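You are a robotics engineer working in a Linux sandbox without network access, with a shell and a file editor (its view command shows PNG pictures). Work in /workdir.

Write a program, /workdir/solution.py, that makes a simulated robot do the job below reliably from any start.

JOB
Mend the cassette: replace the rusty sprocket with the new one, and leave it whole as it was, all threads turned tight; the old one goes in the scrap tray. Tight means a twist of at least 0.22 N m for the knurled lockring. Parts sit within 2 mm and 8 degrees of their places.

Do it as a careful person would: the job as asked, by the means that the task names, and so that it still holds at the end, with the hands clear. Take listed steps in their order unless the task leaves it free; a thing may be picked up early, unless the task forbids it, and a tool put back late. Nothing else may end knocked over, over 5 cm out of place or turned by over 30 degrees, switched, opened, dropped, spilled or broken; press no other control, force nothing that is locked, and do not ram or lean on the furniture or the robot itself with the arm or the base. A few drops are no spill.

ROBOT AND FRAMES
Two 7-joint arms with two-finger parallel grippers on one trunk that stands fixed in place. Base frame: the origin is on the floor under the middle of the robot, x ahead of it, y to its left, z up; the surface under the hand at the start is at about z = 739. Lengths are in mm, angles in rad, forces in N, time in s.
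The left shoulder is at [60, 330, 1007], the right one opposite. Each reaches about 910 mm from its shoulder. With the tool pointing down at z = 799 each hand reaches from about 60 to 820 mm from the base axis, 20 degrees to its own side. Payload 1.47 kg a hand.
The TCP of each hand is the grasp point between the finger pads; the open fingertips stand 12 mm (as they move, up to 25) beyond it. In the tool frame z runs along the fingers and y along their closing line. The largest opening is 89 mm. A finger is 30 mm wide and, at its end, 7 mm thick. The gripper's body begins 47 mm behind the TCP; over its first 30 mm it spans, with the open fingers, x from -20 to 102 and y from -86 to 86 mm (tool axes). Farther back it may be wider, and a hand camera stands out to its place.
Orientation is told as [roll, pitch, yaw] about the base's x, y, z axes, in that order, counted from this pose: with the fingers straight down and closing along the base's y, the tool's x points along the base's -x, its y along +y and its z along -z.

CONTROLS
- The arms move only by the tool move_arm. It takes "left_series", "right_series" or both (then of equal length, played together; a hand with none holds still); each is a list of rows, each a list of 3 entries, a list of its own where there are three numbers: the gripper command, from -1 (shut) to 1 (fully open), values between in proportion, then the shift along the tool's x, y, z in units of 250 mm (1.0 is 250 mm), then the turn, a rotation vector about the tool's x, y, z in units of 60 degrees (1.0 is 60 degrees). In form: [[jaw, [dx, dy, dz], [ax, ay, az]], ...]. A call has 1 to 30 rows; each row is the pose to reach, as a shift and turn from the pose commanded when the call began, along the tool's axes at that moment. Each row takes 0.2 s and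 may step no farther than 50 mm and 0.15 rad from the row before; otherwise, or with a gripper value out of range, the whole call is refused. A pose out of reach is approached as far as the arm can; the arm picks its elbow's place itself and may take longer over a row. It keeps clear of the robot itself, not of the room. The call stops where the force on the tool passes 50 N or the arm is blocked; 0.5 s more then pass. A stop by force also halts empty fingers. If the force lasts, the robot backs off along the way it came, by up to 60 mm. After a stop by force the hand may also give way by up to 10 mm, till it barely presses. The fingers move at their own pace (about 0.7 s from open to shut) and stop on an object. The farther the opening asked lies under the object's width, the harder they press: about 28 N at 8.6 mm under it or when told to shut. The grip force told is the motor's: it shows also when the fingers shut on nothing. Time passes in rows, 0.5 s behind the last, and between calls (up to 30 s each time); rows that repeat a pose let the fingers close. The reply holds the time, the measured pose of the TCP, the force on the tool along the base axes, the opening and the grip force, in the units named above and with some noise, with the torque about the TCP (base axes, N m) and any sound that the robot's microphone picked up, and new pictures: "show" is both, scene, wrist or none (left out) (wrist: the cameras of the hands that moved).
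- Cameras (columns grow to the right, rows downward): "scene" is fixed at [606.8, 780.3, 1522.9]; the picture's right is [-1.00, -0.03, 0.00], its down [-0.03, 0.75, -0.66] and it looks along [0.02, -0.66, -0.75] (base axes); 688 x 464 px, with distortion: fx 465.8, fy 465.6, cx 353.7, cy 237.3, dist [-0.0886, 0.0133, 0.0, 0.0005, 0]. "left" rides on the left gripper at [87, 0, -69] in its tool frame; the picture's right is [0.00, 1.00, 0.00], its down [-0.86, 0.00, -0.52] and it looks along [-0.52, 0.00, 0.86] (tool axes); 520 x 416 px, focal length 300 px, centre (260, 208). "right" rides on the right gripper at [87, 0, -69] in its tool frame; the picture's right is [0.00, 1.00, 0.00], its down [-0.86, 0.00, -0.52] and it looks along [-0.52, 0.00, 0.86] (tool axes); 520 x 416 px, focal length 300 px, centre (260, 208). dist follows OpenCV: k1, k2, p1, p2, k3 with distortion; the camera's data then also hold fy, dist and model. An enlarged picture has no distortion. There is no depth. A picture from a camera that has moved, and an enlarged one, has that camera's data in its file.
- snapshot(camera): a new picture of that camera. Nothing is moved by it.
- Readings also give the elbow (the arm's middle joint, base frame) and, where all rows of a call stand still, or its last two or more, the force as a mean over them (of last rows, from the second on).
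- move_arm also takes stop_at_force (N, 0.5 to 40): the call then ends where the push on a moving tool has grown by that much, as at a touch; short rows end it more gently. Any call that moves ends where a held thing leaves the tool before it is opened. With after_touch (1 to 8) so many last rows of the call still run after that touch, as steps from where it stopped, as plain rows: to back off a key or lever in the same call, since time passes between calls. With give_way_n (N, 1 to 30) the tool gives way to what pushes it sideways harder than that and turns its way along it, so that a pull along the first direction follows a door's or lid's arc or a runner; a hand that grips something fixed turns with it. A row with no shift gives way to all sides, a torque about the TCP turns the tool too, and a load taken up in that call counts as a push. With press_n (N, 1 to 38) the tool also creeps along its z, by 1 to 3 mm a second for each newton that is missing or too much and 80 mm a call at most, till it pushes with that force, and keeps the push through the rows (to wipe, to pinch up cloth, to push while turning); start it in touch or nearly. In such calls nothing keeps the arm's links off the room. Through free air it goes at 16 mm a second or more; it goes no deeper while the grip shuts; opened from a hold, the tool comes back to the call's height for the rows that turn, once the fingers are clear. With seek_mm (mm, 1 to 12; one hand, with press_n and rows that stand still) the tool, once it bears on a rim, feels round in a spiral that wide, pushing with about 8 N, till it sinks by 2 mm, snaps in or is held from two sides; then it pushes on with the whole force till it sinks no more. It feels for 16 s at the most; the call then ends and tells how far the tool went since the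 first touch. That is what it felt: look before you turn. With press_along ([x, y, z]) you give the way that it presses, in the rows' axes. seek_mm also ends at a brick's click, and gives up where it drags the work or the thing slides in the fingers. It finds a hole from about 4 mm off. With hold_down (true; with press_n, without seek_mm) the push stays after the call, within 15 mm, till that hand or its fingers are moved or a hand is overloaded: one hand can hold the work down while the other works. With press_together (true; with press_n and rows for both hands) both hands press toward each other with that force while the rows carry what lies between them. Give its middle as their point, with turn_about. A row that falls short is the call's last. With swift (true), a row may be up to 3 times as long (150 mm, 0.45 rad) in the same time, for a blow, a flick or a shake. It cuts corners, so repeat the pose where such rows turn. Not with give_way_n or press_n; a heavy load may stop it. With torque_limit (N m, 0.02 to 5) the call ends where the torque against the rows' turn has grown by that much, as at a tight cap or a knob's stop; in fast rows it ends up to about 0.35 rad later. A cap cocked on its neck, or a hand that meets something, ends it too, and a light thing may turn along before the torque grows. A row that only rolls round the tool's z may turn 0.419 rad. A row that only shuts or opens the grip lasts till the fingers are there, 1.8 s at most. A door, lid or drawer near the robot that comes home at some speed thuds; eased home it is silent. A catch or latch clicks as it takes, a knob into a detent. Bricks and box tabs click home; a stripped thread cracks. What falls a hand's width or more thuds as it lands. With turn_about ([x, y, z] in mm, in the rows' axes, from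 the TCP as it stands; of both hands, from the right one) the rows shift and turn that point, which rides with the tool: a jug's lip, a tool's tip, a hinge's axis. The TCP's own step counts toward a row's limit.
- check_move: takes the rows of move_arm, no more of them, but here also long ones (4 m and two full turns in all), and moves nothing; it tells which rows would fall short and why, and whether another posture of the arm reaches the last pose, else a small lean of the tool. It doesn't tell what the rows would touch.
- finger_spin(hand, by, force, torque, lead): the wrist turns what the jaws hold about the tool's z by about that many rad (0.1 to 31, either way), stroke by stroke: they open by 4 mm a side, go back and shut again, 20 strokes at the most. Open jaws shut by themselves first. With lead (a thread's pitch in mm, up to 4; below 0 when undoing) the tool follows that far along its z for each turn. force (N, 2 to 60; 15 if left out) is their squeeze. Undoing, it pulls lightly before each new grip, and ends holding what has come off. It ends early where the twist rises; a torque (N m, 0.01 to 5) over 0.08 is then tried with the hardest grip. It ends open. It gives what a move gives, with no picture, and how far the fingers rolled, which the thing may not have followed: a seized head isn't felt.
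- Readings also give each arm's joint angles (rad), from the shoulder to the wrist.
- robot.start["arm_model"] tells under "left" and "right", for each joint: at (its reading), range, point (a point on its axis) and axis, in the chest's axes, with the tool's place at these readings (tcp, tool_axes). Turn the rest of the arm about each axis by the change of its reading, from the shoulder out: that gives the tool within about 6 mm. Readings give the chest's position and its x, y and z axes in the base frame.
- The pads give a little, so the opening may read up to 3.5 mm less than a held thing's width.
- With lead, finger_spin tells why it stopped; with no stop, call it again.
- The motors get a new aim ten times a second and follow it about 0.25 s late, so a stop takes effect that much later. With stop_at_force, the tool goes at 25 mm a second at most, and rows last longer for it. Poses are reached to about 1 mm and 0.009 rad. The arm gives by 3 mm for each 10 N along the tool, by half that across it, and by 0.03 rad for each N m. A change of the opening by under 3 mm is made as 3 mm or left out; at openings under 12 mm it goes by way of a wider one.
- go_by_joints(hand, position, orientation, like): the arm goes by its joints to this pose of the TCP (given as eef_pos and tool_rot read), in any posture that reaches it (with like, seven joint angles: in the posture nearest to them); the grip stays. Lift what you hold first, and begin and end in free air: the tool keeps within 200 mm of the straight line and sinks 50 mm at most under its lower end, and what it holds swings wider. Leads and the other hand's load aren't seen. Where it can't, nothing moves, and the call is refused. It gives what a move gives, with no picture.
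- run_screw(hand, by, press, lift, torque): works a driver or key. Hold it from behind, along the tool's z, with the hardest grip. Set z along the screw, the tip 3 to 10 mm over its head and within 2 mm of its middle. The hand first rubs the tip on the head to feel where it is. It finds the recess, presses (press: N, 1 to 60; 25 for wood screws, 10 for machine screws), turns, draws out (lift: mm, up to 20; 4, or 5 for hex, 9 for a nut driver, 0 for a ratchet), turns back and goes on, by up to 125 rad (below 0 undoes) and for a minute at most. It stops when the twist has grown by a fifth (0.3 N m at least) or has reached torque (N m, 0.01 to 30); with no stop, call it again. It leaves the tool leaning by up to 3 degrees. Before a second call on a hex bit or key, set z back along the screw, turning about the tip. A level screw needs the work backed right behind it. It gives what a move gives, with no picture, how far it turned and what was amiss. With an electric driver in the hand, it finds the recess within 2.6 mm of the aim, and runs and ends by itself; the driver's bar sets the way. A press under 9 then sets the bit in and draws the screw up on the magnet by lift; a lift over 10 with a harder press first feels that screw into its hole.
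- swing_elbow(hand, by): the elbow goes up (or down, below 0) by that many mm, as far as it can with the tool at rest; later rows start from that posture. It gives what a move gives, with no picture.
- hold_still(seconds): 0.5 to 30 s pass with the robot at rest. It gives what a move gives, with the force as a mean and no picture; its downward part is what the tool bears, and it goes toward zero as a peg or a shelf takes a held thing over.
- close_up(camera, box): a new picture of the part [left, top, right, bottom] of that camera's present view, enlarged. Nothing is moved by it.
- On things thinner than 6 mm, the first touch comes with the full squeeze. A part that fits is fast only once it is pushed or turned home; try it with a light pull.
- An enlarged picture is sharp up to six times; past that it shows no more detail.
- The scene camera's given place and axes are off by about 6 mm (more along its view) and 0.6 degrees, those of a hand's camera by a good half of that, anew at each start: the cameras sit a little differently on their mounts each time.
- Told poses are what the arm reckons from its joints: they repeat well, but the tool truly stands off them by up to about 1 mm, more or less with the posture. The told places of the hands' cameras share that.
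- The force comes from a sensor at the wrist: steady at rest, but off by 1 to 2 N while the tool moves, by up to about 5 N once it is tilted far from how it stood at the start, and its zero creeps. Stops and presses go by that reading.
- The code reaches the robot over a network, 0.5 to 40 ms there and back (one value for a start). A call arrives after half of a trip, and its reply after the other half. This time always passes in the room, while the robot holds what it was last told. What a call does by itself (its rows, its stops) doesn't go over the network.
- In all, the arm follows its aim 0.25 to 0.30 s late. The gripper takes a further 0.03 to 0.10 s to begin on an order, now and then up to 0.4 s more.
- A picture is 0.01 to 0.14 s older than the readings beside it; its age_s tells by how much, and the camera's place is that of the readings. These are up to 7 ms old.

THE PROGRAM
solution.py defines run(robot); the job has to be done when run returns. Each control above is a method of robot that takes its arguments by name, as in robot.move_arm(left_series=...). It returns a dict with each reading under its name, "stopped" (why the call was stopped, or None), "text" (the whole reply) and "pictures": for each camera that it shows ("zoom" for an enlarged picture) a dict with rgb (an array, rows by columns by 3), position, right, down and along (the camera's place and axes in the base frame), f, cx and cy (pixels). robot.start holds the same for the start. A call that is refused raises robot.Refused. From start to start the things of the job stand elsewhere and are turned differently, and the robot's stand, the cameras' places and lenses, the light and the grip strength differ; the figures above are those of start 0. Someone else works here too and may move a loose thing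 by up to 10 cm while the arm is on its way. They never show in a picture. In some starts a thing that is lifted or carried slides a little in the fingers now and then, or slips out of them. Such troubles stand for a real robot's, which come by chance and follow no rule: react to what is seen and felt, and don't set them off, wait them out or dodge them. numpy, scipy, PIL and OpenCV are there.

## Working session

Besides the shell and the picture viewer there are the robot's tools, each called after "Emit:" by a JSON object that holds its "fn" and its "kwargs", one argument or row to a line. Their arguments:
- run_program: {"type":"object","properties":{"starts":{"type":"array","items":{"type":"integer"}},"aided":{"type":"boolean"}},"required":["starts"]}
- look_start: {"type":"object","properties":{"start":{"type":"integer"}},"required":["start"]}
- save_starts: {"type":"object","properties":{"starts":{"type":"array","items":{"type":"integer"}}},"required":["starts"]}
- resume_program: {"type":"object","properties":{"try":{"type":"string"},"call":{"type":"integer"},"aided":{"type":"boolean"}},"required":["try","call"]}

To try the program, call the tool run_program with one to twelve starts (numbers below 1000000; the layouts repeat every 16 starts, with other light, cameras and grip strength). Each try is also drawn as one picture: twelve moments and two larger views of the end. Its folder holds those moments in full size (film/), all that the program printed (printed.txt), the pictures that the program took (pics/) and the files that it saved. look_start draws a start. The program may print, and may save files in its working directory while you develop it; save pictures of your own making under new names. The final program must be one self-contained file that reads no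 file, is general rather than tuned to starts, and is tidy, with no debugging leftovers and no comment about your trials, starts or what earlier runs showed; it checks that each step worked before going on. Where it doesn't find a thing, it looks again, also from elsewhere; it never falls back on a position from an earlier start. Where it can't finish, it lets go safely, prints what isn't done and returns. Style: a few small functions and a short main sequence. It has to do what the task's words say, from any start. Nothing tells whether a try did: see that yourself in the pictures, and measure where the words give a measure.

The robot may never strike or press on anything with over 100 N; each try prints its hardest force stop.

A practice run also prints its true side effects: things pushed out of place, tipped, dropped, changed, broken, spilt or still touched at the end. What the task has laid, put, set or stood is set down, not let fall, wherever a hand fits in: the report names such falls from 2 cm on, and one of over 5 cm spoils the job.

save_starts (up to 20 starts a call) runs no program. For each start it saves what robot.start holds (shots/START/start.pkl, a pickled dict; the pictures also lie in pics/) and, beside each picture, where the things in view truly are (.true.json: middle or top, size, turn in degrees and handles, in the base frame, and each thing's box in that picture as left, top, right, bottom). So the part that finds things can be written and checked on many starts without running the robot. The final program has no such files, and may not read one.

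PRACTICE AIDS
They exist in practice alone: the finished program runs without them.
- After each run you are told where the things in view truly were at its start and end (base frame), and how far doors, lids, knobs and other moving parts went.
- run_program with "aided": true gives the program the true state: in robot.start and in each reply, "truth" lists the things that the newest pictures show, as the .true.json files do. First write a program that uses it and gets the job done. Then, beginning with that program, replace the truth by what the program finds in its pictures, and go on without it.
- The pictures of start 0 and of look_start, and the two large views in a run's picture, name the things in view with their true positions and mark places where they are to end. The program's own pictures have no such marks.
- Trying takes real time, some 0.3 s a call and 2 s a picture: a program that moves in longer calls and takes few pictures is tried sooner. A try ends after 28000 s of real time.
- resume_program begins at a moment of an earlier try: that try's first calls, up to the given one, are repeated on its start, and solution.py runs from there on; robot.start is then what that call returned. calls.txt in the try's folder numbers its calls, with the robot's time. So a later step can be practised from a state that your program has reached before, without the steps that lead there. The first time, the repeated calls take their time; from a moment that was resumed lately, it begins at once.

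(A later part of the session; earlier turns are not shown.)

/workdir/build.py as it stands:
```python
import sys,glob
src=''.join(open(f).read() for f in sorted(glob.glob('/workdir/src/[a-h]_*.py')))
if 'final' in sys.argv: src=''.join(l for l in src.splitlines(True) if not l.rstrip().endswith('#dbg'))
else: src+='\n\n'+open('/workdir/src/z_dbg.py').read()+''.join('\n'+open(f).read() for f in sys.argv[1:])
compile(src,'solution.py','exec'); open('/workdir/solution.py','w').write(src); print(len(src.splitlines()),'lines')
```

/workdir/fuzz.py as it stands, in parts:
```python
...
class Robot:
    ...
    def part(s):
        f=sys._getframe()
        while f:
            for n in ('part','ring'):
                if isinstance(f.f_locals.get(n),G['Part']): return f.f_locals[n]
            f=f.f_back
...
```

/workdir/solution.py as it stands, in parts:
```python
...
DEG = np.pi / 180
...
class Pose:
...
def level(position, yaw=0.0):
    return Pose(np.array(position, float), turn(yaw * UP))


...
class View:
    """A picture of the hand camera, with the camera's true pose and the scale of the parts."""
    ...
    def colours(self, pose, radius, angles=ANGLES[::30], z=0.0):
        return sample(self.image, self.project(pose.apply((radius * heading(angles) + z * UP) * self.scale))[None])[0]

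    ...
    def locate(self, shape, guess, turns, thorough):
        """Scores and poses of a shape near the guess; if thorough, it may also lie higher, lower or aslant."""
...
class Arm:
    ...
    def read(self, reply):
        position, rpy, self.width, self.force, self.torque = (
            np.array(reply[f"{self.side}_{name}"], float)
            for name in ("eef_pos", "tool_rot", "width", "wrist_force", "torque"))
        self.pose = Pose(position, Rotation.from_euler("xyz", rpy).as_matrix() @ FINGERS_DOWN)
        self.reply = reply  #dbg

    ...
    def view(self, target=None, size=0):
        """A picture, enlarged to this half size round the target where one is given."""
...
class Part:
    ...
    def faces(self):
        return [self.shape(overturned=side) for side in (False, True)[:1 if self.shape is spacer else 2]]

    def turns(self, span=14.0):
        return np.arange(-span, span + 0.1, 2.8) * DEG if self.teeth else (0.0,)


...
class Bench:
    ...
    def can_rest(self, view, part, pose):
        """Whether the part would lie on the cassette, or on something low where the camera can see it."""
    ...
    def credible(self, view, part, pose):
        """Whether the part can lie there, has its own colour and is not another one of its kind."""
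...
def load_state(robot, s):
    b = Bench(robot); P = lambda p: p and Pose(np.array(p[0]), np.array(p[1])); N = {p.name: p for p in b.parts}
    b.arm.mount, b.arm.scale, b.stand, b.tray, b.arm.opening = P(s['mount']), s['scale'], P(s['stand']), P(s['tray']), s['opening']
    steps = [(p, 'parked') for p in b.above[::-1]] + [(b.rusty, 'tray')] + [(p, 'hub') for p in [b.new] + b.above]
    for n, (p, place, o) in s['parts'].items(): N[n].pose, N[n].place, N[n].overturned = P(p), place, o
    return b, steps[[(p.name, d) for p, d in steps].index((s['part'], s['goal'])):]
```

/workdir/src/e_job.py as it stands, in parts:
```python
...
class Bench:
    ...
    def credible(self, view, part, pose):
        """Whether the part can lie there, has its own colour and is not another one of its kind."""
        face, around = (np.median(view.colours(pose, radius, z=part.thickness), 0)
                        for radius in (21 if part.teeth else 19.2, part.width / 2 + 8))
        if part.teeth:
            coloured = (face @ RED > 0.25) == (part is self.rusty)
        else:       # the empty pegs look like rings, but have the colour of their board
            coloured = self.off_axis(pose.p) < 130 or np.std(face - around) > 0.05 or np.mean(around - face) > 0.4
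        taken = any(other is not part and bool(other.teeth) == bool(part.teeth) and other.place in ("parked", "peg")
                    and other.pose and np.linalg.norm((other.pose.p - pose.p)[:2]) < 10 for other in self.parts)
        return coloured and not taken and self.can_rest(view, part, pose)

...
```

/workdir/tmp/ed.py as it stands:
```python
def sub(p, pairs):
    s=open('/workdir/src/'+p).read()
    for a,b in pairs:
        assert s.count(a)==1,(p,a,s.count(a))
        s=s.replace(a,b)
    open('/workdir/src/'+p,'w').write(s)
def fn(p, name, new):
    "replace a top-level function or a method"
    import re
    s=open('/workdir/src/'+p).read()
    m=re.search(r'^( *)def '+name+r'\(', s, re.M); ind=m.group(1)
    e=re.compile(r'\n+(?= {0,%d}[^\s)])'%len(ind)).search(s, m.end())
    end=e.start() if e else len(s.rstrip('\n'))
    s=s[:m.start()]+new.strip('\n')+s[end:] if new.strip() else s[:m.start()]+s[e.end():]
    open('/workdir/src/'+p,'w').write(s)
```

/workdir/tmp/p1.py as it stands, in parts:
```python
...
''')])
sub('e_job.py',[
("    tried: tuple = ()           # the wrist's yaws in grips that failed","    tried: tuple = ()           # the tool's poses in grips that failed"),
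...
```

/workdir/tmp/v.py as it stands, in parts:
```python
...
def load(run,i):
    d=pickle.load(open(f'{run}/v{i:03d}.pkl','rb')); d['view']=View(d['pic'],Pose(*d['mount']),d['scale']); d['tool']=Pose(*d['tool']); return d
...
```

View /workdir/tmp/m1.png

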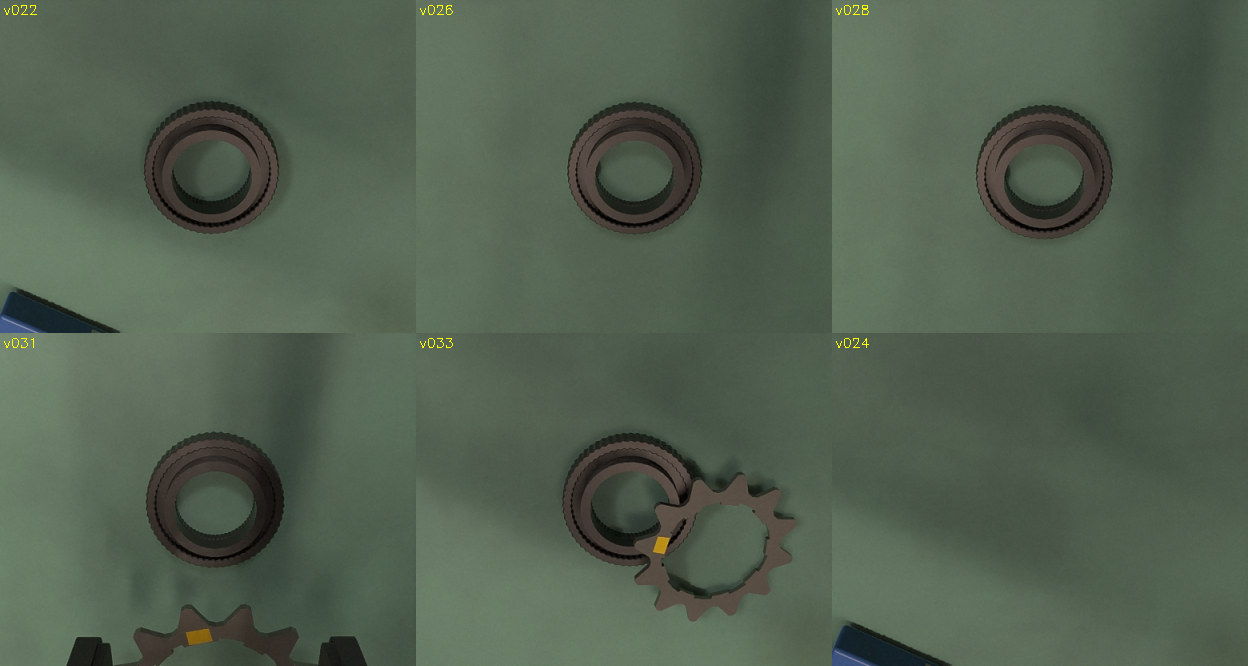

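```bash
cd /workdir && cat > tmp/v9.py <<'E'
import sys,os,pickle; os.chdir('/tmp'); sys.path.insert(0,'/workdir')
from solution import *
class R:
    def hold_still(s,seconds): return {f'{a}_{k}':v for a in ('left','right') for k,v in dict(eef_pos=[0,0,0],tool_rot=[0,0,0],width=0,wrist_force=[0,0,0],torque=[0,0,0]).items()}
d='/workdir/runs/052_start11'
for n,g in ((26,(522,116.4,733.1)),(28,(520.77,116.47,730.35)),(22,(596.57,68.6,732.87))):
    b,_=load_state(R(),eval(open(d+'/state5.txt').read())); part=b.lockring; part.pose=level(g)
    v=pickle.load(open(d+f'/v{n:03d}.pkl','rb')); view=View(v['pic'],Pose(*v['mount']),v['scale'])
    for k,shape in enumerate(part.faces()):
        for sc,p in sorted(view.locate(shape,part.pose,part.turns(),True),key=lambda r:-r[0])[:4]:
            face, around = (np.median(view.colours(p, radius, z=part.thickness), 0) for radius in (19.2, part.width / 2 + 8))
            print(n,k,round(sc,2),p.p,round(p.tilt/DEG,1),b.credible(view,part,p),b.can_rest(view,part,p),np.std(face-around).round(3),np.mean(around-face).round(2))
E
python3 tmp/v9.py; sed -n 166,187p runs/052_start11/log.txt | cut -c1-200
```

```text
26 0 0.75 [520.77 116.48 730.3 ] 2.8 True True 0.101 0.25
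26 0 0.75 [520.77 116.49 730.29] 2.8 True True 0.101 0.25
26 0 0.75 [520.77 116.5  730.28] 2.8 True True 0.102 0.25
26 0 0.7 [520.77 116.2  730.81] 5.4 True True 0.094 0.4
26 1 0.78 [520.77 116.9  732.86] 0.2 False True 0.045 0.17
26 1 0.78 [520.75 117.09 732.44] 0.2 False True 0.048 0.17
26 1 0.78 [520.75 117.08 732.47] 0.2 False True 0.048 0.17
26 1 0.78 [520.75 117.07 732.48] 0.2 False True 0.048 0.17
28 0 0.74 [520.6  116.61 730.13] 2.5 True True 0.1 0.24
28 0 0.73 [520.6  116.61 730.12] 2.5 True True 0.1 0.24
28 0 0.73 [520.61 116.69 729.95] 2.5 True True 0.1 0.24
28 0 0.69 [520.5  118.43 727.95] 11.8 False False 0.099 0.38
28 1 0.78 [520.57 117.18 732.27] 0.4 False True 0.048 0.17
28 1 0.78 [520.57 117.19 732.26] 0.4 False True 0.048 0.17
28 1 0.78 [520.56 117.18 732.26] 0.4 False True 0.049 0.17
28 1 0.77 [520.57 116.91 732.87] 0.3 False True 0.043 0.16
22 0 0.73 [596.41  68.19 730.3 ] 2.9 True True 0.102 0.21
22 0 0.73 [596.41  68.19 730.3 ] 2.9 True True 0.102 0.21
22 0 0.71 [595.97  67.97 731.19] 5.0 True True 0.102 0.35
22 0 0.66 [601.15  68.77 719.9 ] 23.6 False False 0.043 0.61
22 1 0.78 [597.04  68.5  732.24] 0.0 True True 0.091 0.17
22 1 0.78 [597.06  68.52 732.19] 0.1 True True 0.091 0.18
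22 1 0.78 [597.03  68.5  732.25] 0.0 True True 0.091 0.17
22 1 0.78 [597.01  68.5  732.31] 0.1 True True 0.092 0.17
sight lockring 0.78 [597.03  68.51 732.26] [ 0.46 -0.09 -0.61] -0.03 0.04 -0.13 True [0.72 0.78]
plan -0.02 44.97 0.0 0.0 [ 0.    0.   24.08]
      t=239.7 [597.4  68.  870.3] yaw=44.9 w=43.2 [ 0.1  0.1 -0.2] Tz=0.0 [ 0.3  0.5 -1.8]  
      t=242.4 [596.7  68.4 819.7] yaw=44.9 w=43.2 [ 0.  -0.2 -0.7] Tz=0.0 [ 0.3  0.6 -1.8] {'stop_at_force': 4} 
      t=245.2 [596.8  68.  770.1] yaw=44.9 w=43.2 [ 0.  -0.2 -0.2] Tz=0.0 [ 0.3  0.7 -1.8] {'stop_at_force': 4} 
      t=246.4 [596.9  68.  770.4] yaw=44.9 w=43.2 [ 0.  -0.2 -0.2] Tz=0.0 [ 0.3  0.7 -1.8]  
      t=247.3 [597.4  69.1 770.4] yaw=44.9 w=43.2 [ 0.  -0.4 -0.2] Tz=0.0 [ 0.3  0.7 -1.8]  
      t=248.3 [597.4  69.  770.4] yaw=44.9 w=43.2 [ 0.  -0.4 -0.3] Tz=0.0 [ 0.3  0.7 -1.8]  
      t=251.5 [597.2  67.9 758.3] yaw=44.9 w=43.2 [ 0.1  0.  -0.3] Tz=0.01 [ 0.3  0.7 -1.8] {'stop_at_force': 3} 
depth [ 0.17 -0.61  1.96]
      t=252.4 [597.6  68.5 758.5] yaw=45.0 w=25.3 [ 0.1 -0.2 -0.3] Tz=0.01 [ 0.3  0.7 -1.8]  
MISHAP lockring the lockring is not squarely in the fingers
STATE 4 lockring astray -> parked t=252.4
TRUTH []
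      t=257.4 [597.6  68.5 758.6] yaw=45.0 w=34.5 [ 0.1 -0.3  0. ] Tz=0.01 [ 0.3  0.7 -1.8]  
      t=259.0 [596.8  68.1 869.9] yaw=45.0 w=34.5 [ 0.   0.4 -0.3] Tz=0.0 [ 0.3  0.5 -1.8]  
      t=261.1 [430.5  51.4 973. ] yaw=90.1 w=34.5 [0.  0.6 0.5] Tz=-0.01 [ 0.2 -0.2 -1.4]  
      t=262.3 [430.5  51.5 972.6] yaw=89.9 w=34.5 [-0.1  0.6  0.4] Tz=0.0 [ 0.2 -0.2 -1.4]  
   picture 23
spot 0.0 0.0 64.39
      t=264.6 [598.   68.3 871.4] yaw=24.9 w=88.8 [ 0.3 -0.7  0.1] Tz=-0.01 [ 0.2  0.5 -2.2]  
      t=265.8 [597.4  69.1 870.8] yaw=25.0 w=88.8 [ 0.  -0.1 -0.2] Tz=0.0 [ 0.2  0.5 -2.2]  
```

```bash
cd /workdir && python3 - <<'E'
import sys; sys.path.insert(0,'tmp')
from ed import *
sub('e_job.py',[("np.median(view.colours(pose, radius, z=part.thickness), 0)","np.median(view.colours(pose, radius, z=0.8 * part.thickness), 0)")])
E
python3 build.py; sed -i 's/z=part.thickness/z=0.8*part.thickness/; s/\[:4\]/[:1]/' tmp/v9.py; python3 tmp/v9.py; python3 build.py final; awk 'length>120{print FNR": "length}' solution.py; rm -rf src_bak8; cp -r src src_bak8
```

```text
1325 lines
26 0 0.75 [520.77 116.48 730.3 ] 2.8 True True 0.095 0.27
26 1 0.78 [520.77 116.9  732.86] 0.2 True True 0.08 0.27
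28 0 0.74 [520.6  116.61 730.13] 2.5 True True 0.102 0.28
28 1 0.78 [520.57 117.18 732.27] 0.4 True True 0.081 0.26
22 0 0.73 [596.41  68.19 730.3 ] 2.9 True True 0.099 0.23
22 1 0.78 [597.04  68.5  732.24] 0.0 True True 0.086 0.22
1267 lines
```

Emit:
{"fn": "run_program", "kwargs": {
  "starts": [156,157,158,159,160,161,162,163,164,165,166,167]
}}

```text
start 156: the program ran to its end; ended at 593 s after 429 calls; force stops 0; side effects: none; picture: runs/053_start156/film.png
truly, at the start (base frame, mm): riveted sprocket cluster middle [689.0, 109.0, 796.0], turned -84.0 degrees; sixteen tooth sprocket middle [689.0, 109.0, 804.0], turned -84.0 degrees; new sprocket middle [610.0, 440.0, 750.0], turned -34.0 degrees; thirteen tooth sprocket middle [689.0, 109.0, 813.0], turned -84.0 degrees; twelve tooth sprocket middle [689.0, 109.0, 818.0], turned -84.0 degrees; knurled lockring middle [689.0, 109.0, 820.0], turned -84.0 degrees; rusty sprocket middle [689.0, 109.0, 808.0], turned -84.0 degrees; scrap top [678.0, -76.0, 736.0], turned -76.0 degrees; sprocket board middle [667.0, 353.0, 742.0], turned -84.0 degrees
truly, at the end (base frame, mm): riveted sprocket cluster middle [689.0, 109.0, 796.0], turned -84.0 degrees; sixteen tooth sprocket middle [689.0, 109.0, 804.0], turned -84.0 degrees; new sprocket middle [689.0, 109.0, 808.0], turned -84.0 degrees; thirteen tooth sprocket middle [689.0, 109.0, 813.0], turned -84.0 degrees; twelve tooth sprocket middle [689.0, 109.0, 818.0], turned -85.0 degrees; knurled lockring middle [689.0, 109.0, 820.0], turned -105.0 degrees; rusty sprocket middle [678.0, -74.0, 737.0], turned -33.0 degrees; scrap top [678.0, -76.0, 736.0], turned -76.0 degrees; cassette stand middle [689.0, 109.0, 776.0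], turned -84.0 degrees; sprocket board middle [667.0, 353.0, 742.0], turned -84.0 degrees; scrap tray middle [678.0, -76.0, 747.0], turned -76.0 degrees; cassette leaflet middle [938.0, 108.0, 864.0], turned -90.0 degrees
The cassette is mended and tight.

start 157: the program ran to its end; ended at 773 s after 494 calls; force stops 0; side effects: none; picture: runs/053_start157/film.png
truly, at the start (base frame, mm): riveted sprocket cluster middle [664.0, 94.0, 816.0], turned -81.0 degrees; sixteen tooth sprocket middle [664.0, 94.0, 824.0], turned -81.0 degrees; new sprocket middle [566.0, 422.0, 768.0], turned -31.0 degrees; thirteen tooth sprocket middle [664.0, 94.0, 834.0], turned -81.0 degrees; twelve tooth sprocket middle [664.0, 94.0, 839.0], turned -81.0 degrees; knurled lockring middle [664.0, 94.0, 842.0], turned -120.0 degrees; rusty sprocket middle [664.0, 94.0, 829.0], turned -81.0 degrees; scrap top [717.0, -98.0, 753.0], turned -91.0 degrees; sprocket board middle [628.0, 336.0, 760.0], turned -81.0 degrees; cassette stand middle [664.0, 94.0, 796.0], turned -81.0 degrees
truly, at the end (base frame, mm): riveted sprocket cluster middle [664.0, 94.0, 816.0], turned -80.0 degrees; sixteen tooth sprocket middle [664.0, 94.0, 824.0], turned -80.0 degrees; new sprocket middle [664.0, 94.0, 829.0], turned -80.0 degrees; thirteen tooth sprocket middle [664.0, 94.0, 834.0], turned -80.0 degrees; twelve tooth sprocket middle [664.0, 94.0, 838.0], turned -82.0 degrees; knurled lockring middle [664.0, 94.0, 841.0], turned 43.0 degrees; rusty sprocket middle [718.0, -99.0, 754.0], turned -34.0 degrees; scrap top [717.0, -99.0, 753.0], turned -91.0 degrees; cassette stand middle [664.0, 94.0, 796.0], turned -81.0 degrees; sprocket board middle [629.0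, 336.0, 760.0], turned -81.0 degrees; scrap tray middle [717.0, -99.0, 765.0], turned -91.0 degrees; cassette leaflet middle [919.0, 147.0, 882.0], turned -78.0 degrees
Mishap with the lockring: the part slipped out of the fingers.
The cassette is mended and tight.

start 158: the program ran to its end; ended at 688 s after 481 calls; force stops 0; side effects: none; picture: runs/053_start158/film.png
truly, at the start (base frame, mm): riveted sprocket cluster middle [586.0, 100.0, 808.0], turned -87.0 degrees; sixteen tooth sprocket middle [586.0, 100.0, 816.0], turned -87.0 degrees; new sprocket middle [530.0, 431.0, 760.0], turned -37.0 degrees; thirteen tooth sprocket middle [586.0, 100.0, 825.0], turned -87.0 degrees; spacer ring middle [586.0, 100.0, 827.0], turned -87.0 degrees; twelve tooth sprocket middle [586.0, 100.0, 829.0], turned -87.0 degrees; knurled lockring middle [586.0, 100.0, 832.0], turned -87.0 degrees; rusty sprocket middle [586.0, 100.0, 820.0], turned -87.0 degrees; scrap top [558.0, -123.0, 747.0], turned -98.0 degrees; scrap tray middle [558.0, -123.0, 759.0], turned -98.0 degrees; cassette stand middle [586.0, 100.0, 788.0], turned -87.0 degrees; sprocket board middle [578.0, 344.0, 752.0], turned -87.0 degrees
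truly, at the end (base frame, mm): riveted sprocket cluster middle [586.0, 100.0, 808.0], turned -87.0 degrees; sixteen tooth sprocket middle [586.0, 100.0, 816.0], turned -87.0 degrees; new sprocket middle [586.0, 100.0, 820.0], turned -87.0 degrees; spacer ring middle [586.0, 100.0, 822.0], turned -90.0 degrees; thirteen tooth sprocket middle [586.0, 100.0, 825.0], turned -87.0 degrees; spacer ring middle [586.0, 99.0, 827.0], turned -89.0 degrees; twelve tooth sprocket middle [586.0, 100.0, 829.0], turned -88.0 degrees; knurled lockring middle [586.0, 100.0, 832.0], turned -173.0 degrees; rusty sprocket middle [557.0, -123.0, 748.0], turned -43.0 degrees; scrap top [558.0, -123.0, 747.0], turned -98.0 degrees; cassette stand middle [586.0, 100.0, 788.0], turned -87.0 degrees; sprocket board middle [578.0, 344.0, 752.0], turned -87.0 degrees; scrap tray middle [558.0, -123.0, 759.0], turned -98.0 degrees; cassette leaflet middle [864.0, 132.0, 876.0], turned -91.0 degrees
Mishap with the upper spacer: the part slipped out of the fingers.
Mishap with the 13 tooth sprocket: the 13 tooth sprocket does not show clearly in the fingers.
The cassette is mended and tight.

start 159: the program ran to its end; ended at 577 s after 405 calls; force stops 0; side effects: none; picture: runs/053_start159/film.png
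truly, at the start (base frame, mm): riveted sprocket cluster middle [645.0, 159.0, 814.0], turned -77.0 degrees; sixteen tooth sprocket middle [645.0, 159.0, 822.0], turned -77.0 degrees; new sprocket middle [528.0, 472.0, 766.0], turned -27.0 degrees; thirteen tooth sprocket middle [645.0, 159.0, 832.0], turned -77.0 degrees; twelve tooth sprocket middle [645.0, 159.0, 837.0], turned -77.0 degrees; knurled lockring middle [645.0, 159.0, 840.0], turned 95.0 degrees; rusty sprocket middle [645.0, 159.0, 827.0], turned -77.0 degrees; scrap top [720.0, -75.0, 752.0], turned -62.0 degrees; sprocket board middle [593.0, 399.0, 758.0], turned -77.0 degrees; cassette stand middle [645.0, 159.0, 794.0], turned -77.0 degrees
truly, at the end (base frame, mm): riveted sprocket cluster middle [645.0, 159.0, 814.0], turned -77.0 degrees; sixteen tooth sprocket middle [645.0, 159.0, 822.0], turned -77.0 degrees; new sprocket middle [645.0, 159.0, 827.0], turned -77.0 degrees; thirteen tooth sprocket middle [645.0, 159.0, 832.0], turned -76.0 degrees; twelve tooth sprocket middle [645.0, 159.0, 837.0], turned -78.0 degrees; knurled lockring middle [645.0, 159.0, 839.0], turned 125.0 degrees; rusty sprocket middle [723.0, -74.0, 753.0], turned -8.0 degrees; scrap top [720.0, -75.0, 752.0], turned -62.0 degrees; cassette stand middle [645.0, 159.0, 794.0], turned -77.0 degrees; sprocket board middle [593.0, 399.0, 758.0], turned -77.0 degrees; cassette leaflet middle [905.0, 180.0, 881.0], turned -65.0 degrees; scrap tray middle [720.0, -75.0, 764.0], turned -62.0 degrees
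The cassette is mended and tight.

start 160: the program ran to its end; ended at 583 s after 401 calls; force stops 0; side effects: none; picture: runs/053_start160/film.png
truly, at the start (base frame, mm): riveted sprocket cluster middle [734.0, 104.0, 805.0], turned -101.0 degrees; sixteen tooth sprocket middle [734.0, 104.0, 813.0], turned -101.0 degrees; new sprocket middle [759.0, 444.0, 756.0], turned -51.0 degrees; thirteen tooth sprocket middle [734.0, 104.0, 822.0], turned -101.0 degrees; twelve tooth sprocket middle [734.0, 104.0, 827.0], turned -101.0 degrees; knurled lockring middle [734.0, 104.0, 831.0], turned -54.0 degrees; rusty sprocket middle [734.0, 104.0, 817.0], turned -101.0 degrees; scrap top [658.0, -85.0, 743.0], turned -103.0 degrees; cassette stand middle [734.0, 104.0, 785.0], turned -101.0 degrees; scrap tray middle [658.0, -85.0, 754.0], turned -103.0 degrees
truly, at the end (base frame, mm): riveted sprocket cluster middle [735.0, 104.0, 805.0], turned -101.0 degrees; sixteen tooth sprocket middle [735.0, 104.0, 813.0], turned -101.0 degrees; new sprocket middle [735.0, 104.0, 817.0], turned -101.0 degrees; thirteen tooth sprocket middle [734.0, 104.0, 822.0], turned -101.0 degrees; twelve tooth sprocket middle [734.0, 104.0, 827.0], turned -102.0 degrees; knurled lockring middle [734.0, 104.0, 829.0], turned 103.0 degrees; rusty sprocket middle [659.0, -84.0, 744.0], turned -35.0 degrees; scrap top [658.0, -85.0, 743.0], turned -103.0 degrees; cassette stand middle [734.0, 104.0, 785.0], turned -101.0 degrees; scrap tray middle [658.0, -85.0, 754.0], turned -103.0 degrees; sprocket board middle [788.0, 344.0, 748.0], turned -101.0 degrees; cassette leaflet middle [959.0, 60.0, 871.0], turned -105.0 degrees
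The cassette is mended and tight.

start 161: the program ran to its end; ended at 566 s after 401 calls; force stops 0; side effects: none; picture: runs/053_start161/film.png
truly, at the start (base frame, mm): riveted sprocket cluster middle [694.0, 75.0, 798.0], turned -99.0 degrees; sixteen tooth sprocket middle [694.0, 75.0, 806.0], turned -99.0 degrees; new sprocket middle [709.0, 406.0, 748.0], turned -49.0 degrees; thirteen tooth sprocket middle [694.0, 75.0, 816.0], turned -99.0 degrees; twelve tooth sprocket middle [694.0, 75.0, 821.0], turned -99.0 degrees; knurled lockring middle [694.0, 75.0, 824.0], turned 157.0 degrees; rusty sprocket middle [694.0, 75.0, 811.0], turned -99.0 degrees; scrap top [638.0, -166.0, 734.0], turned -123.0 degrees; scrap tray middle [638.0, -166.0, 744.0], turned -123.0 degrees; cassette stand middle [694.0, 75.0, 777.0], turned -99.0 degrees
truly, at the end (base frame, mm): riveted sprocket cluster middle [694.0, 75.0, 798.0], turned -99.0 degrees; sixteen tooth sprocket middle [694.0, 75.0, 806.0], turned -99.0 degrees; new sprocket middle [694.0, 75.0, 811.0], turned -99.0 degrees; thirteen tooth sprocket middle [694.0, 75.0, 816.0], turned -99.0 degrees; twelve tooth sprocket middle [694.0, 75.0, 821.0], turned -100.0 degrees; knurled lockring middle [694.0, 75.0, 824.0], turned -168.0 degrees; rusty sprocket middle [639.0, -166.0, 735.0], turned -40.0 degrees; scrap top [638.0, -167.0, 734.0], turned -123.0 degrees; cassette stand middle [694.0, 75.0, 777.0], turned -99.0 degrees; sprocket board middle [737.0, 316.0, 740.0], turned -99.0 degrees; cassette leaflet middle [900.0, 26.0, 863.0], turned -100.0 degrees; scrap tray middle [638.0, -167.0, 744.0], turned -123.0 degrees
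The cassette is mended and tight.

start 162: the program ran to its end; ended at 576 s after 401 calls; force stops 0; side effects: none; picture: runs/053_start162/film.png
truly, at the start (base frame, mm): riveted sprocket cluster middle [667.0, 125.0, 803.0], turned -98.0 degrees; sixteen tooth sprocket middle [667.0, 125.0, 810.0], turned -98.0 degrees; new sprocket middle [676.0, 458.0, 754.0], turned -48.0 degrees; thirteen tooth sprocket middle [667.0, 125.0, 820.0], turned -98.0 degrees; twelve tooth sprocket middle [667.0, 125.0, 824.0], turned -98.0 degrees; knurled lockring middle [667.0, 125.0, 828.0], turned 162.0 degrees; rusty sprocket middle [667.0, 125.0, 815.0], turned -98.0 degrees; scrap top [636.0, -117.0, 741.0], turned -97.0 degrees; cassette stand middle [667.0, 125.0, 783.0], turned -98.0 degrees; sprocket board middle [708.0, 367.0, 747.0], turned -98.0 degrees; scrap tray middle [636.0, -117.0, 751.0], turned -97.0 degrees
truly, at the end (base frame, mm): riveted sprocket cluster middle [667.0, 125.0, 803.0], turned -99.0 degrees; sixteen tooth sprocket middle [667.0, 125.0, 810.0], turned -98.0 degrees; new sprocket middle [667.0, 125.0, 815.0], turned -98.0 degrees; thirteen tooth sprocket middle [667.0, 125.0, 820.0], turned -98.0 degrees; twelve tooth sprocket middle [667.0, 125.0, 824.0], turned -100.0 degrees; knurled lockring middle [667.0, 125.0, 827.0], turned -53.0 degrees; rusty sprocket middle [636.0, -118.0, 742.0], turned -37.0 degrees; scrap top [636.0, -118.0, 741.0], turned -97.0 degrees; cassette stand middle [667.0, 125.0, 783.0], turned -98.0 degrees; sprocket board middle [708.0, 367.0, 747.0], turned -99.0 degrees; scrap tray middle [636.0, -118.0, 751.0], turned -97.0 degrees; cassette leaflet middle [919.0, 91.0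, 870.0], turned -109.0 degrees
The cassette is mended and tight.

start 163: the program ran to its end; ended at 596 s after 426 calls; force stops 0; side effects: none; picture: runs/053_start163/film.png
truly, at the start (base frame, mm): riveted sprocket cluster middle [687.0, 70.0, 803.0], turned -101.0 degrees; sixteen tooth sprocket middle [687.0, 70.0, 811.0], turned -101.0 degrees; new sprocket middle [716.0, 411.0, 753.0], turned -51.0 degrees; thirteen tooth sprocket middle [687.0, 70.0, 821.0], turned -101.0 degrees; twelve tooth sprocket middle [687.0, 70.0, 826.0], turned -101.0 degrees; knurled lockring middle [687.0, 70.0, 829.0], turned -101.0 degrees; rusty sprocket middle [687.0, 70.0, 816.0], turned -101.0 degrees; scrap top [670.0, -108.0, 738.0], turned -127.0 degrees
truly, at the end (base frame, mm): riveted sprocket cluster middle [688.0, 70.0, 803.0], turned -101.0 degrees; sixteen tooth sprocket middle [688.0, 70.0, 811.0], turned -101.0 degrees; new sprocket middle [688.0, 70.0, 816.0], turned -101.0 degrees; thirteen tooth sprocket middle [688.0, 70.0, 821.0], turned -101.0 degrees; twelve tooth sprocket middle [688.0, 70.0, 826.0], turned -102.0 degrees; knurled lockring middle [688.0, 70.0, 829.0], turned 72.0 degrees; rusty sprocket middle [672.0, -107.0, 739.0], turned -35.0 degrees; scrap top [670.0, -109.0, 738.0], turned -127.0 degrees; cassette stand middle [688.0, 70.0, 782.0], turned -101.0 degrees; scrap tray middle [670.0, -109.0, 748.0], turned -127.0 degrees; sprocket board middle [740.0, 309.0, 745.0], turned -101.0 degrees; cassette leaflet middle [964.0, 21.0, 867.0], turned -108.0 degrees
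The cassette is mended and tight.

start 164: the program ran to its end; ended at 588 s after 419 calls; force stops 0; side effects: none; picture: runs/053_start164/film.png
truly, at the start (base frame, mm): riveted sprocket cluster middle [635.0, 166.0, 798.0], turned -81.0 degrees; sixteen tooth sprocket middle [635.0, 166.0, 806.0], turned -81.0 degrees; new sprocket middle [537.0, 495.0, 749.0], turned -31.0 degrees; thirteen tooth sprocket middle [635.0, 166.0, 815.0], turned -81.0 degrees; twelve tooth sprocket middle [635.0, 166.0, 820.0], turned -81.0 degrees; knurled lockring middle [635.0, 166.0, 823.0], turned 91.0 degrees; rusty sprocket middle [635.0, 166.0, 810.0], turned -81.0 degrees; scrap top [628.0, -45.0, 736.0], turned -60.0 degrees; sprocket board middle [600.0, 409.0, 741.0], turned -81.0 degrees; cassette stand middle [635.0, 166.0, 778.0], turned -81.0 degrees; scrap tray middle [628.0, -45.0, 748.0], turned -60.0 degrees
truly, at the end (base frame, mm): riveted sprocket cluster middle [635.0, 166.0, 798.0], turned -81.0 degrees; sixteen tooth sprocket middle [635.0, 166.0, 806.0], turned -81.0 degrees; new sprocket middle [635.0, 166.0, 810.0], turned -80.0 degrees; thirteen tooth sprocket middle [635.0, 166.0, 815.0], turned -81.0 degrees; twelve tooth sprocket middle [635.0, 166.0, 820.0], turned -82.0 degrees; knurled lockring middle [635.0, 166.0, 822.0], turned -107.0 degrees; rusty sprocket middle [628.0, -45.0, 737.0], turned -34.0 degrees; scrap top [628.0, -45.0, 736.0], turned -60.0 degrees; cassette stand middle [635.0, 166.0, 778.0], turned -81.0 degrees; sprocket board middle [601.0, 409.0, 741.0], turned -81.0 degrees; cassette leaflet middle [864.0, 253.0, 865.0], turned -87.0 degrees; scrap tray middle [628.0, -45.0, 748.0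], turned -60.0 degrees
The cassette is mended and tight.

start 165: the program ran to its end; ended at 583 s after 406 calls; force stops 0; side effects: none; picture: runs/053_start165/film.png
truly, at the start (base frame, mm): riveted sprocket cluster middle [681.0, 86.0, 811.0], turned -82.0 degrees; sixteen tooth sprocket middle [681.0, 86.0, 820.0], turned -82.0 degrees; new sprocket middle [594.0, 415.0, 761.0], turned -32.0 degrees; thirteen tooth sprocket middle [681.0, 86.0, 829.0], turned -82.0 degrees; twelve tooth sprocket middle [681.0, 86.0, 834.0], turned -82.0 degrees; knurled lockring middle [681.0, 86.0, 838.0], turned -114.0 degrees; rusty sprocket middle [681.0, 86.0, 824.0], turned -82.0 degrees; scrap top [749.0, -67.0, 746.0], turned -79.0 degrees; cassette stand middle [681.0, 86.0, 790.0], turned -82.0 degrees; sprocket board middle [652.0, 329.0, 753.0], turned -82.0 degrees
truly, at the end (base frame, mm): riveted sprocket cluster middle [681.0, 86.0, 811.0], turned -82.0 degrees; sixteen tooth sprocket middle [681.0, 86.0, 820.0], turned -82.0 degrees; new sprocket middle [681.0, 86.0, 825.0], turned -82.0 degrees; thirteen tooth sprocket middle [681.0, 86.0, 829.0], turned -82.0 degrees; twelve tooth sprocket middle [681.0, 86.0, 834.0], turned -83.0 degrees; knurled lockring middle [681.0, 86.0, 837.0], turned -120.0 degrees; rusty sprocket middle [751.0, -67.0, 747.0], turned -30.0 degrees; scrap top [749.0, -67.0, 746.0], turned -79.0 degrees; cassette stand middle [681.0, 86.0, 790.0], turned -82.0 degrees; sprocket board middle [652.0, 329.0, 753.0], turned -82.0 degrees; scrap tray middle [749.0, -67.0, 757.0], turned -79.0 degrees; cassette leaflet middle [956.0, 160.0, 875.0], turned -78.0 degrees
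The cassette is mended and tight.

start 166: the program ran to its end; ended at 609 s after 423 calls; force stops 0; side effects: none; picture: runs/053_start166/film.png
truly, at the start (base frame, mm): riveted sprocket cluster middle [646.0, 105.0, 802.0], turned -83.0 degrees; sixteen tooth sprocket middle [646.0, 105.0, 810.0], turned -83.0 degrees; new sprocket middle [563.0, 425.0, 756.0], turned -33.0 degrees; thirteen tooth sprocket middle [646.0, 105.0, 820.0], turned -83.0 degrees; spacer ring middle [646.0, 105.0, 822.0], turned -83.0 degrees; twelve tooth sprocket middle [646.0, 105.0, 824.0], turned -83.0 degrees; knurled lockring middle [646.0, 105.0, 827.0], turned -83.0 degrees; rusty sprocket middle [646.0, 105.0, 815.0], turned -83.0 degrees; scrap top [654.0, -80.0, 741.0], turned -109.0 degrees; scrap tray middle [654.0, -80.0, 752.0], turned -109.0 degrees; sprocket board middle [620.0, 349.0, 747.0], turned -83.0 degrees; cassette stand middle [646.0, 105.0, 782.0], turned -83.0 degrees
truly, at the end (base frame, mm): riveted sprocket cluster middle [646.0, 105.0, 802.0], turned -83.0 degrees; sixteen tooth sprocket middle [646.0, 105.0, 810.0], turned -82.0 degrees; new sprocket middle [646.0, 105.0, 815.0], turned -82.0 degrees; thirteen tooth sprocket middle [646.0, 105.0, 820.0], turned -83.0 degrees; twelve tooth sprocket middle [646.0, 105.0, 824.0], turned -84.0 degrees; knurled lockring middle [646.0, 105.0, 827.0], turned 51.0 degrees; rusty sprocket middle [655.0, -79.0, 742.0], turned -34.0 degrees; scrap top [654.0, -80.0, 741.0], turned -109.0 degrees; cassette stand middle [646.0, 105.0, 782.0], turned -83.0 degrees; sprocket board middle [621.0, 349.0, 747.0], turned -83.0 degrees; scrap tray middle [654.0, -80.0, 752.0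], turned -109.0 degrees; cassette leaflet middle [879.0, 153.0, 870.0], turned -86.0 degrees
The cassette is mended and tight.

start 167: the program ran to its end; ended at 560 s after 404 calls; force stops 0; side effects: none; picture: runs/053_start167/film.png
truly, at the start (base frame, mm): riveted sprocket cluster middle [713.0, 83.0, 815.0], turned -96.0 degrees; sixteen tooth sprocket middle [713.0, 83.0, 823.0], turned -96.0 degrees; new sprocket middle [710.0, 422.0, 763.0], turned -46.0 degrees; thirteen tooth sprocket middle [713.0, 83.0, 833.0], turned -96.0 degrees; spacer ring middle [713.0, 83.0, 835.0], turned -96.0 degrees; twelve tooth sprocket middle [713.0, 83.0, 838.0], turned -96.0 degrees; knurled lockring middle [713.0, 83.0, 841.0], turned -176.0 degrees; rusty sprocket middle [713.0, 83.0, 828.0], turned -96.0 degrees; scrap top [670.0, -91.0, 749.0], turned -115.0 degrees; scrap tray middle [670.0, -91.0, 759.0], turned -115.0 degrees
truly, at the end (base frame, mm): riveted sprocket cluster middle [713.0, 83.0, 815.0], turned -96.0 degrees; sixteen tooth sprocket middle [713.0, 83.0, 823.0], turned -97.0 degrees; new sprocket middle [713.0, 83.0, 828.0], turned -97.0 degrees; thirteen tooth sprocket middle [713.0, 83.0, 833.0], turned -97.0 degrees; spacer ring middle [713.0, 83.0, 835.0], turned -90.0 degrees; twelve tooth sprocket middle [713.0, 83.0, 838.0], turned -96.0 degrees; knurled lockring middle [713.0, 83.0, 841.0], turned -61.0 degrees; rusty sprocket middle [672.0, -90.0, 750.0], turned -34.0 degrees; scrap top [670.0, -91.0, 749.0], turned -115.0 degrees; cassette stand middle [713.0, 83.0, 793.0], turned -96.0 degrees; scrap tray middle [670.0, -91.0, 759.0], turned -115.0 degrees; sprocket board middle [746.0,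 326.0, 755.0], turned -96.0 degrees; cassette leaflet middle [929.0, 101.0, 878.0], turned -97.0 degrees
The cassette is mended and tight.
```

```bash
cd /workdir && ls runs | tail -15 && ls runs/053_start157 runs/053_start157/film && wc -l solution.py && for s in $(seq 156 167); do echo "== $s"; tail -6 runs/053_start$s/printed.txt; done
```

```text
052_start5
052_start7
052_start8
053_start156
053_start157
053_start158
053_start159
053_start160
053_start161
053_start162
053_start163
053_start164
053_start165
053_start166
053_start167
runs/053_start157:
calls.txt
film
film.png
pics
printed.txt
solution.py

runs/053_start157/film:
00_0s.png
01_28s.png
02_69s.png
03_105s.png
04_131s.png
05_186s.png
06_242s.png
07_340s.png
08_420s.png
09_524s.png
10_719s.png
11_773s.png
1267 solution.py
== 156
The cassette is mended and tight.
== 157
Mishap with the lockring: the part slipped out of the fingers.
The cassette is mended and tight.
== 158
Mishap with the upper spacer: the part slipped out of the fingers.
Mishap with the 13 tooth sprocket: the 13 tooth sprocket does not show clearly in the fingers.
The cassette is mended and tight.
== 159
The cassette is mended and tight.
== 160
The cassette is mended and tight.
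== 161
The cassette is mended and tight.
== 162
The cassette is mended and tight.
== 163
The cassette is mended and tight.
== 164
The cassette is mended and tight.
== 165
The cassette is mended and tight.
== 166
The cassette is mended and tight.
== 167
The cassette is mended and tight.
```

View /workdir/runs/053_start157/film.png

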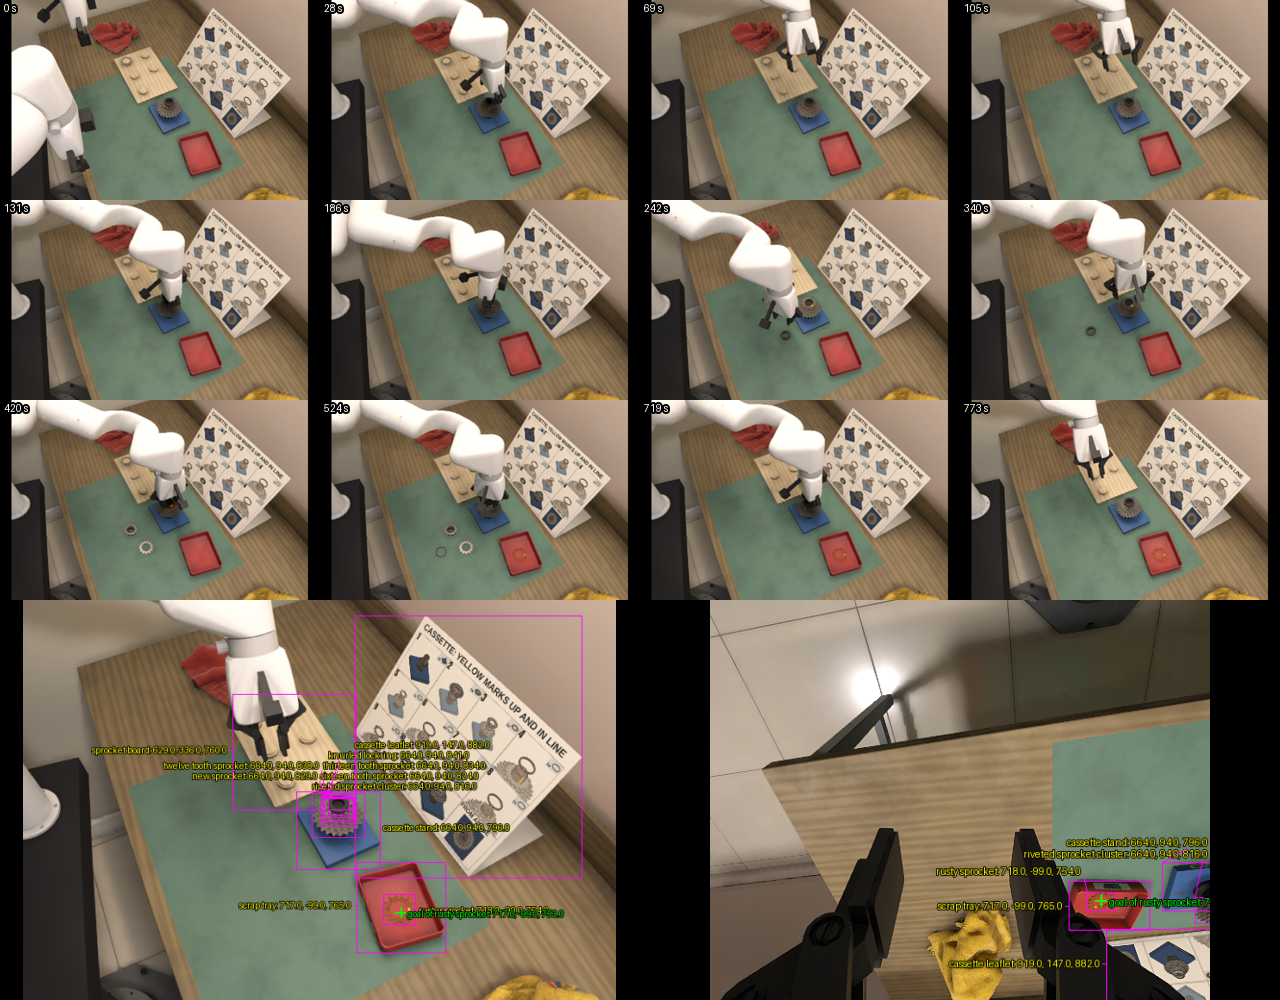

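View /workdir/runs/053_start158/film.png

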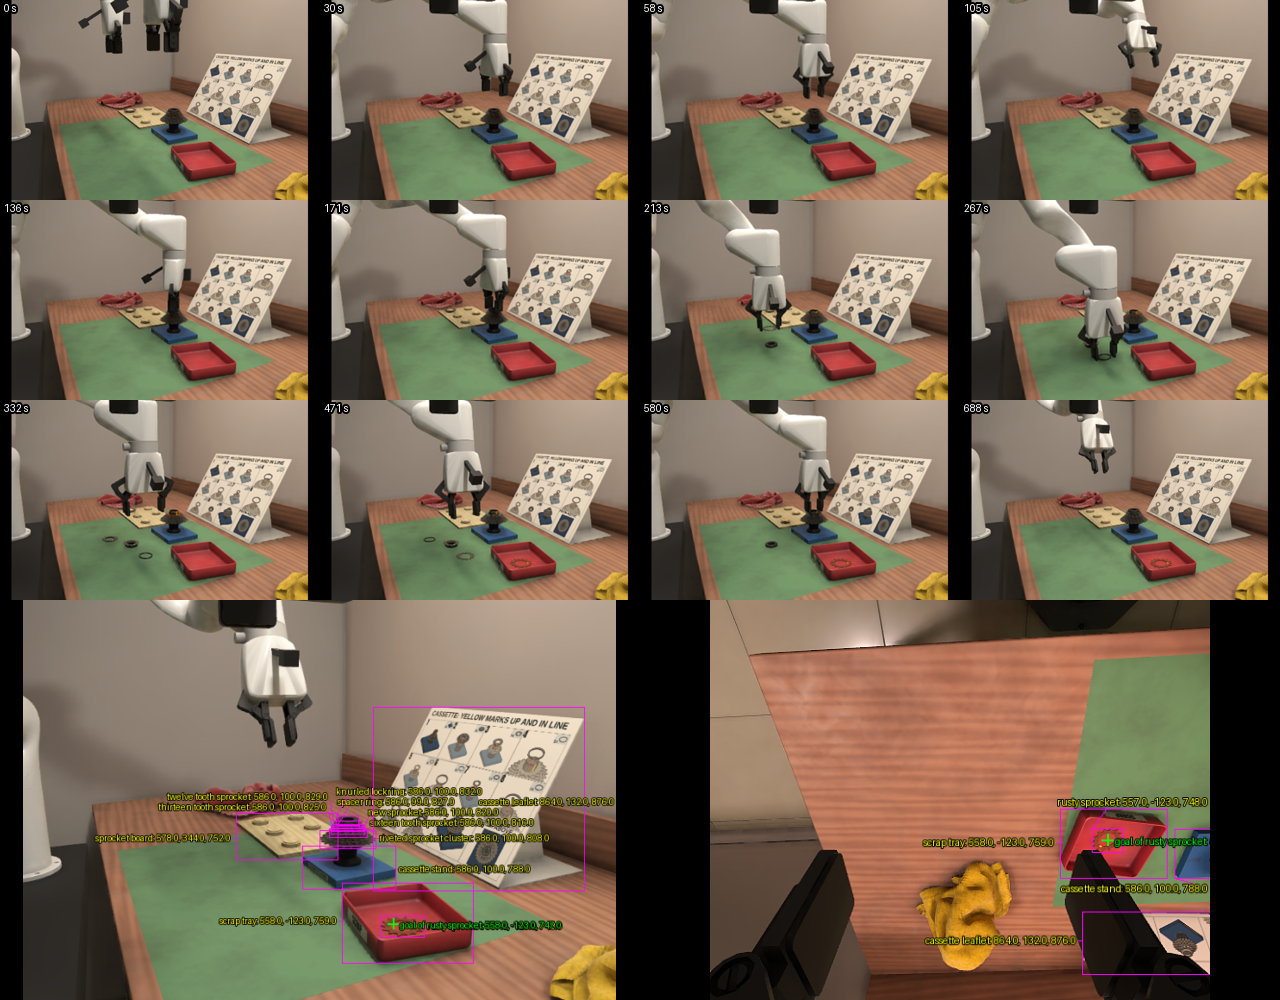

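```bash
cd /workdir && cmp solution.py runs/053_start157/solution.py && echo "same as the tested file"
```

```text
same as the tested file
```

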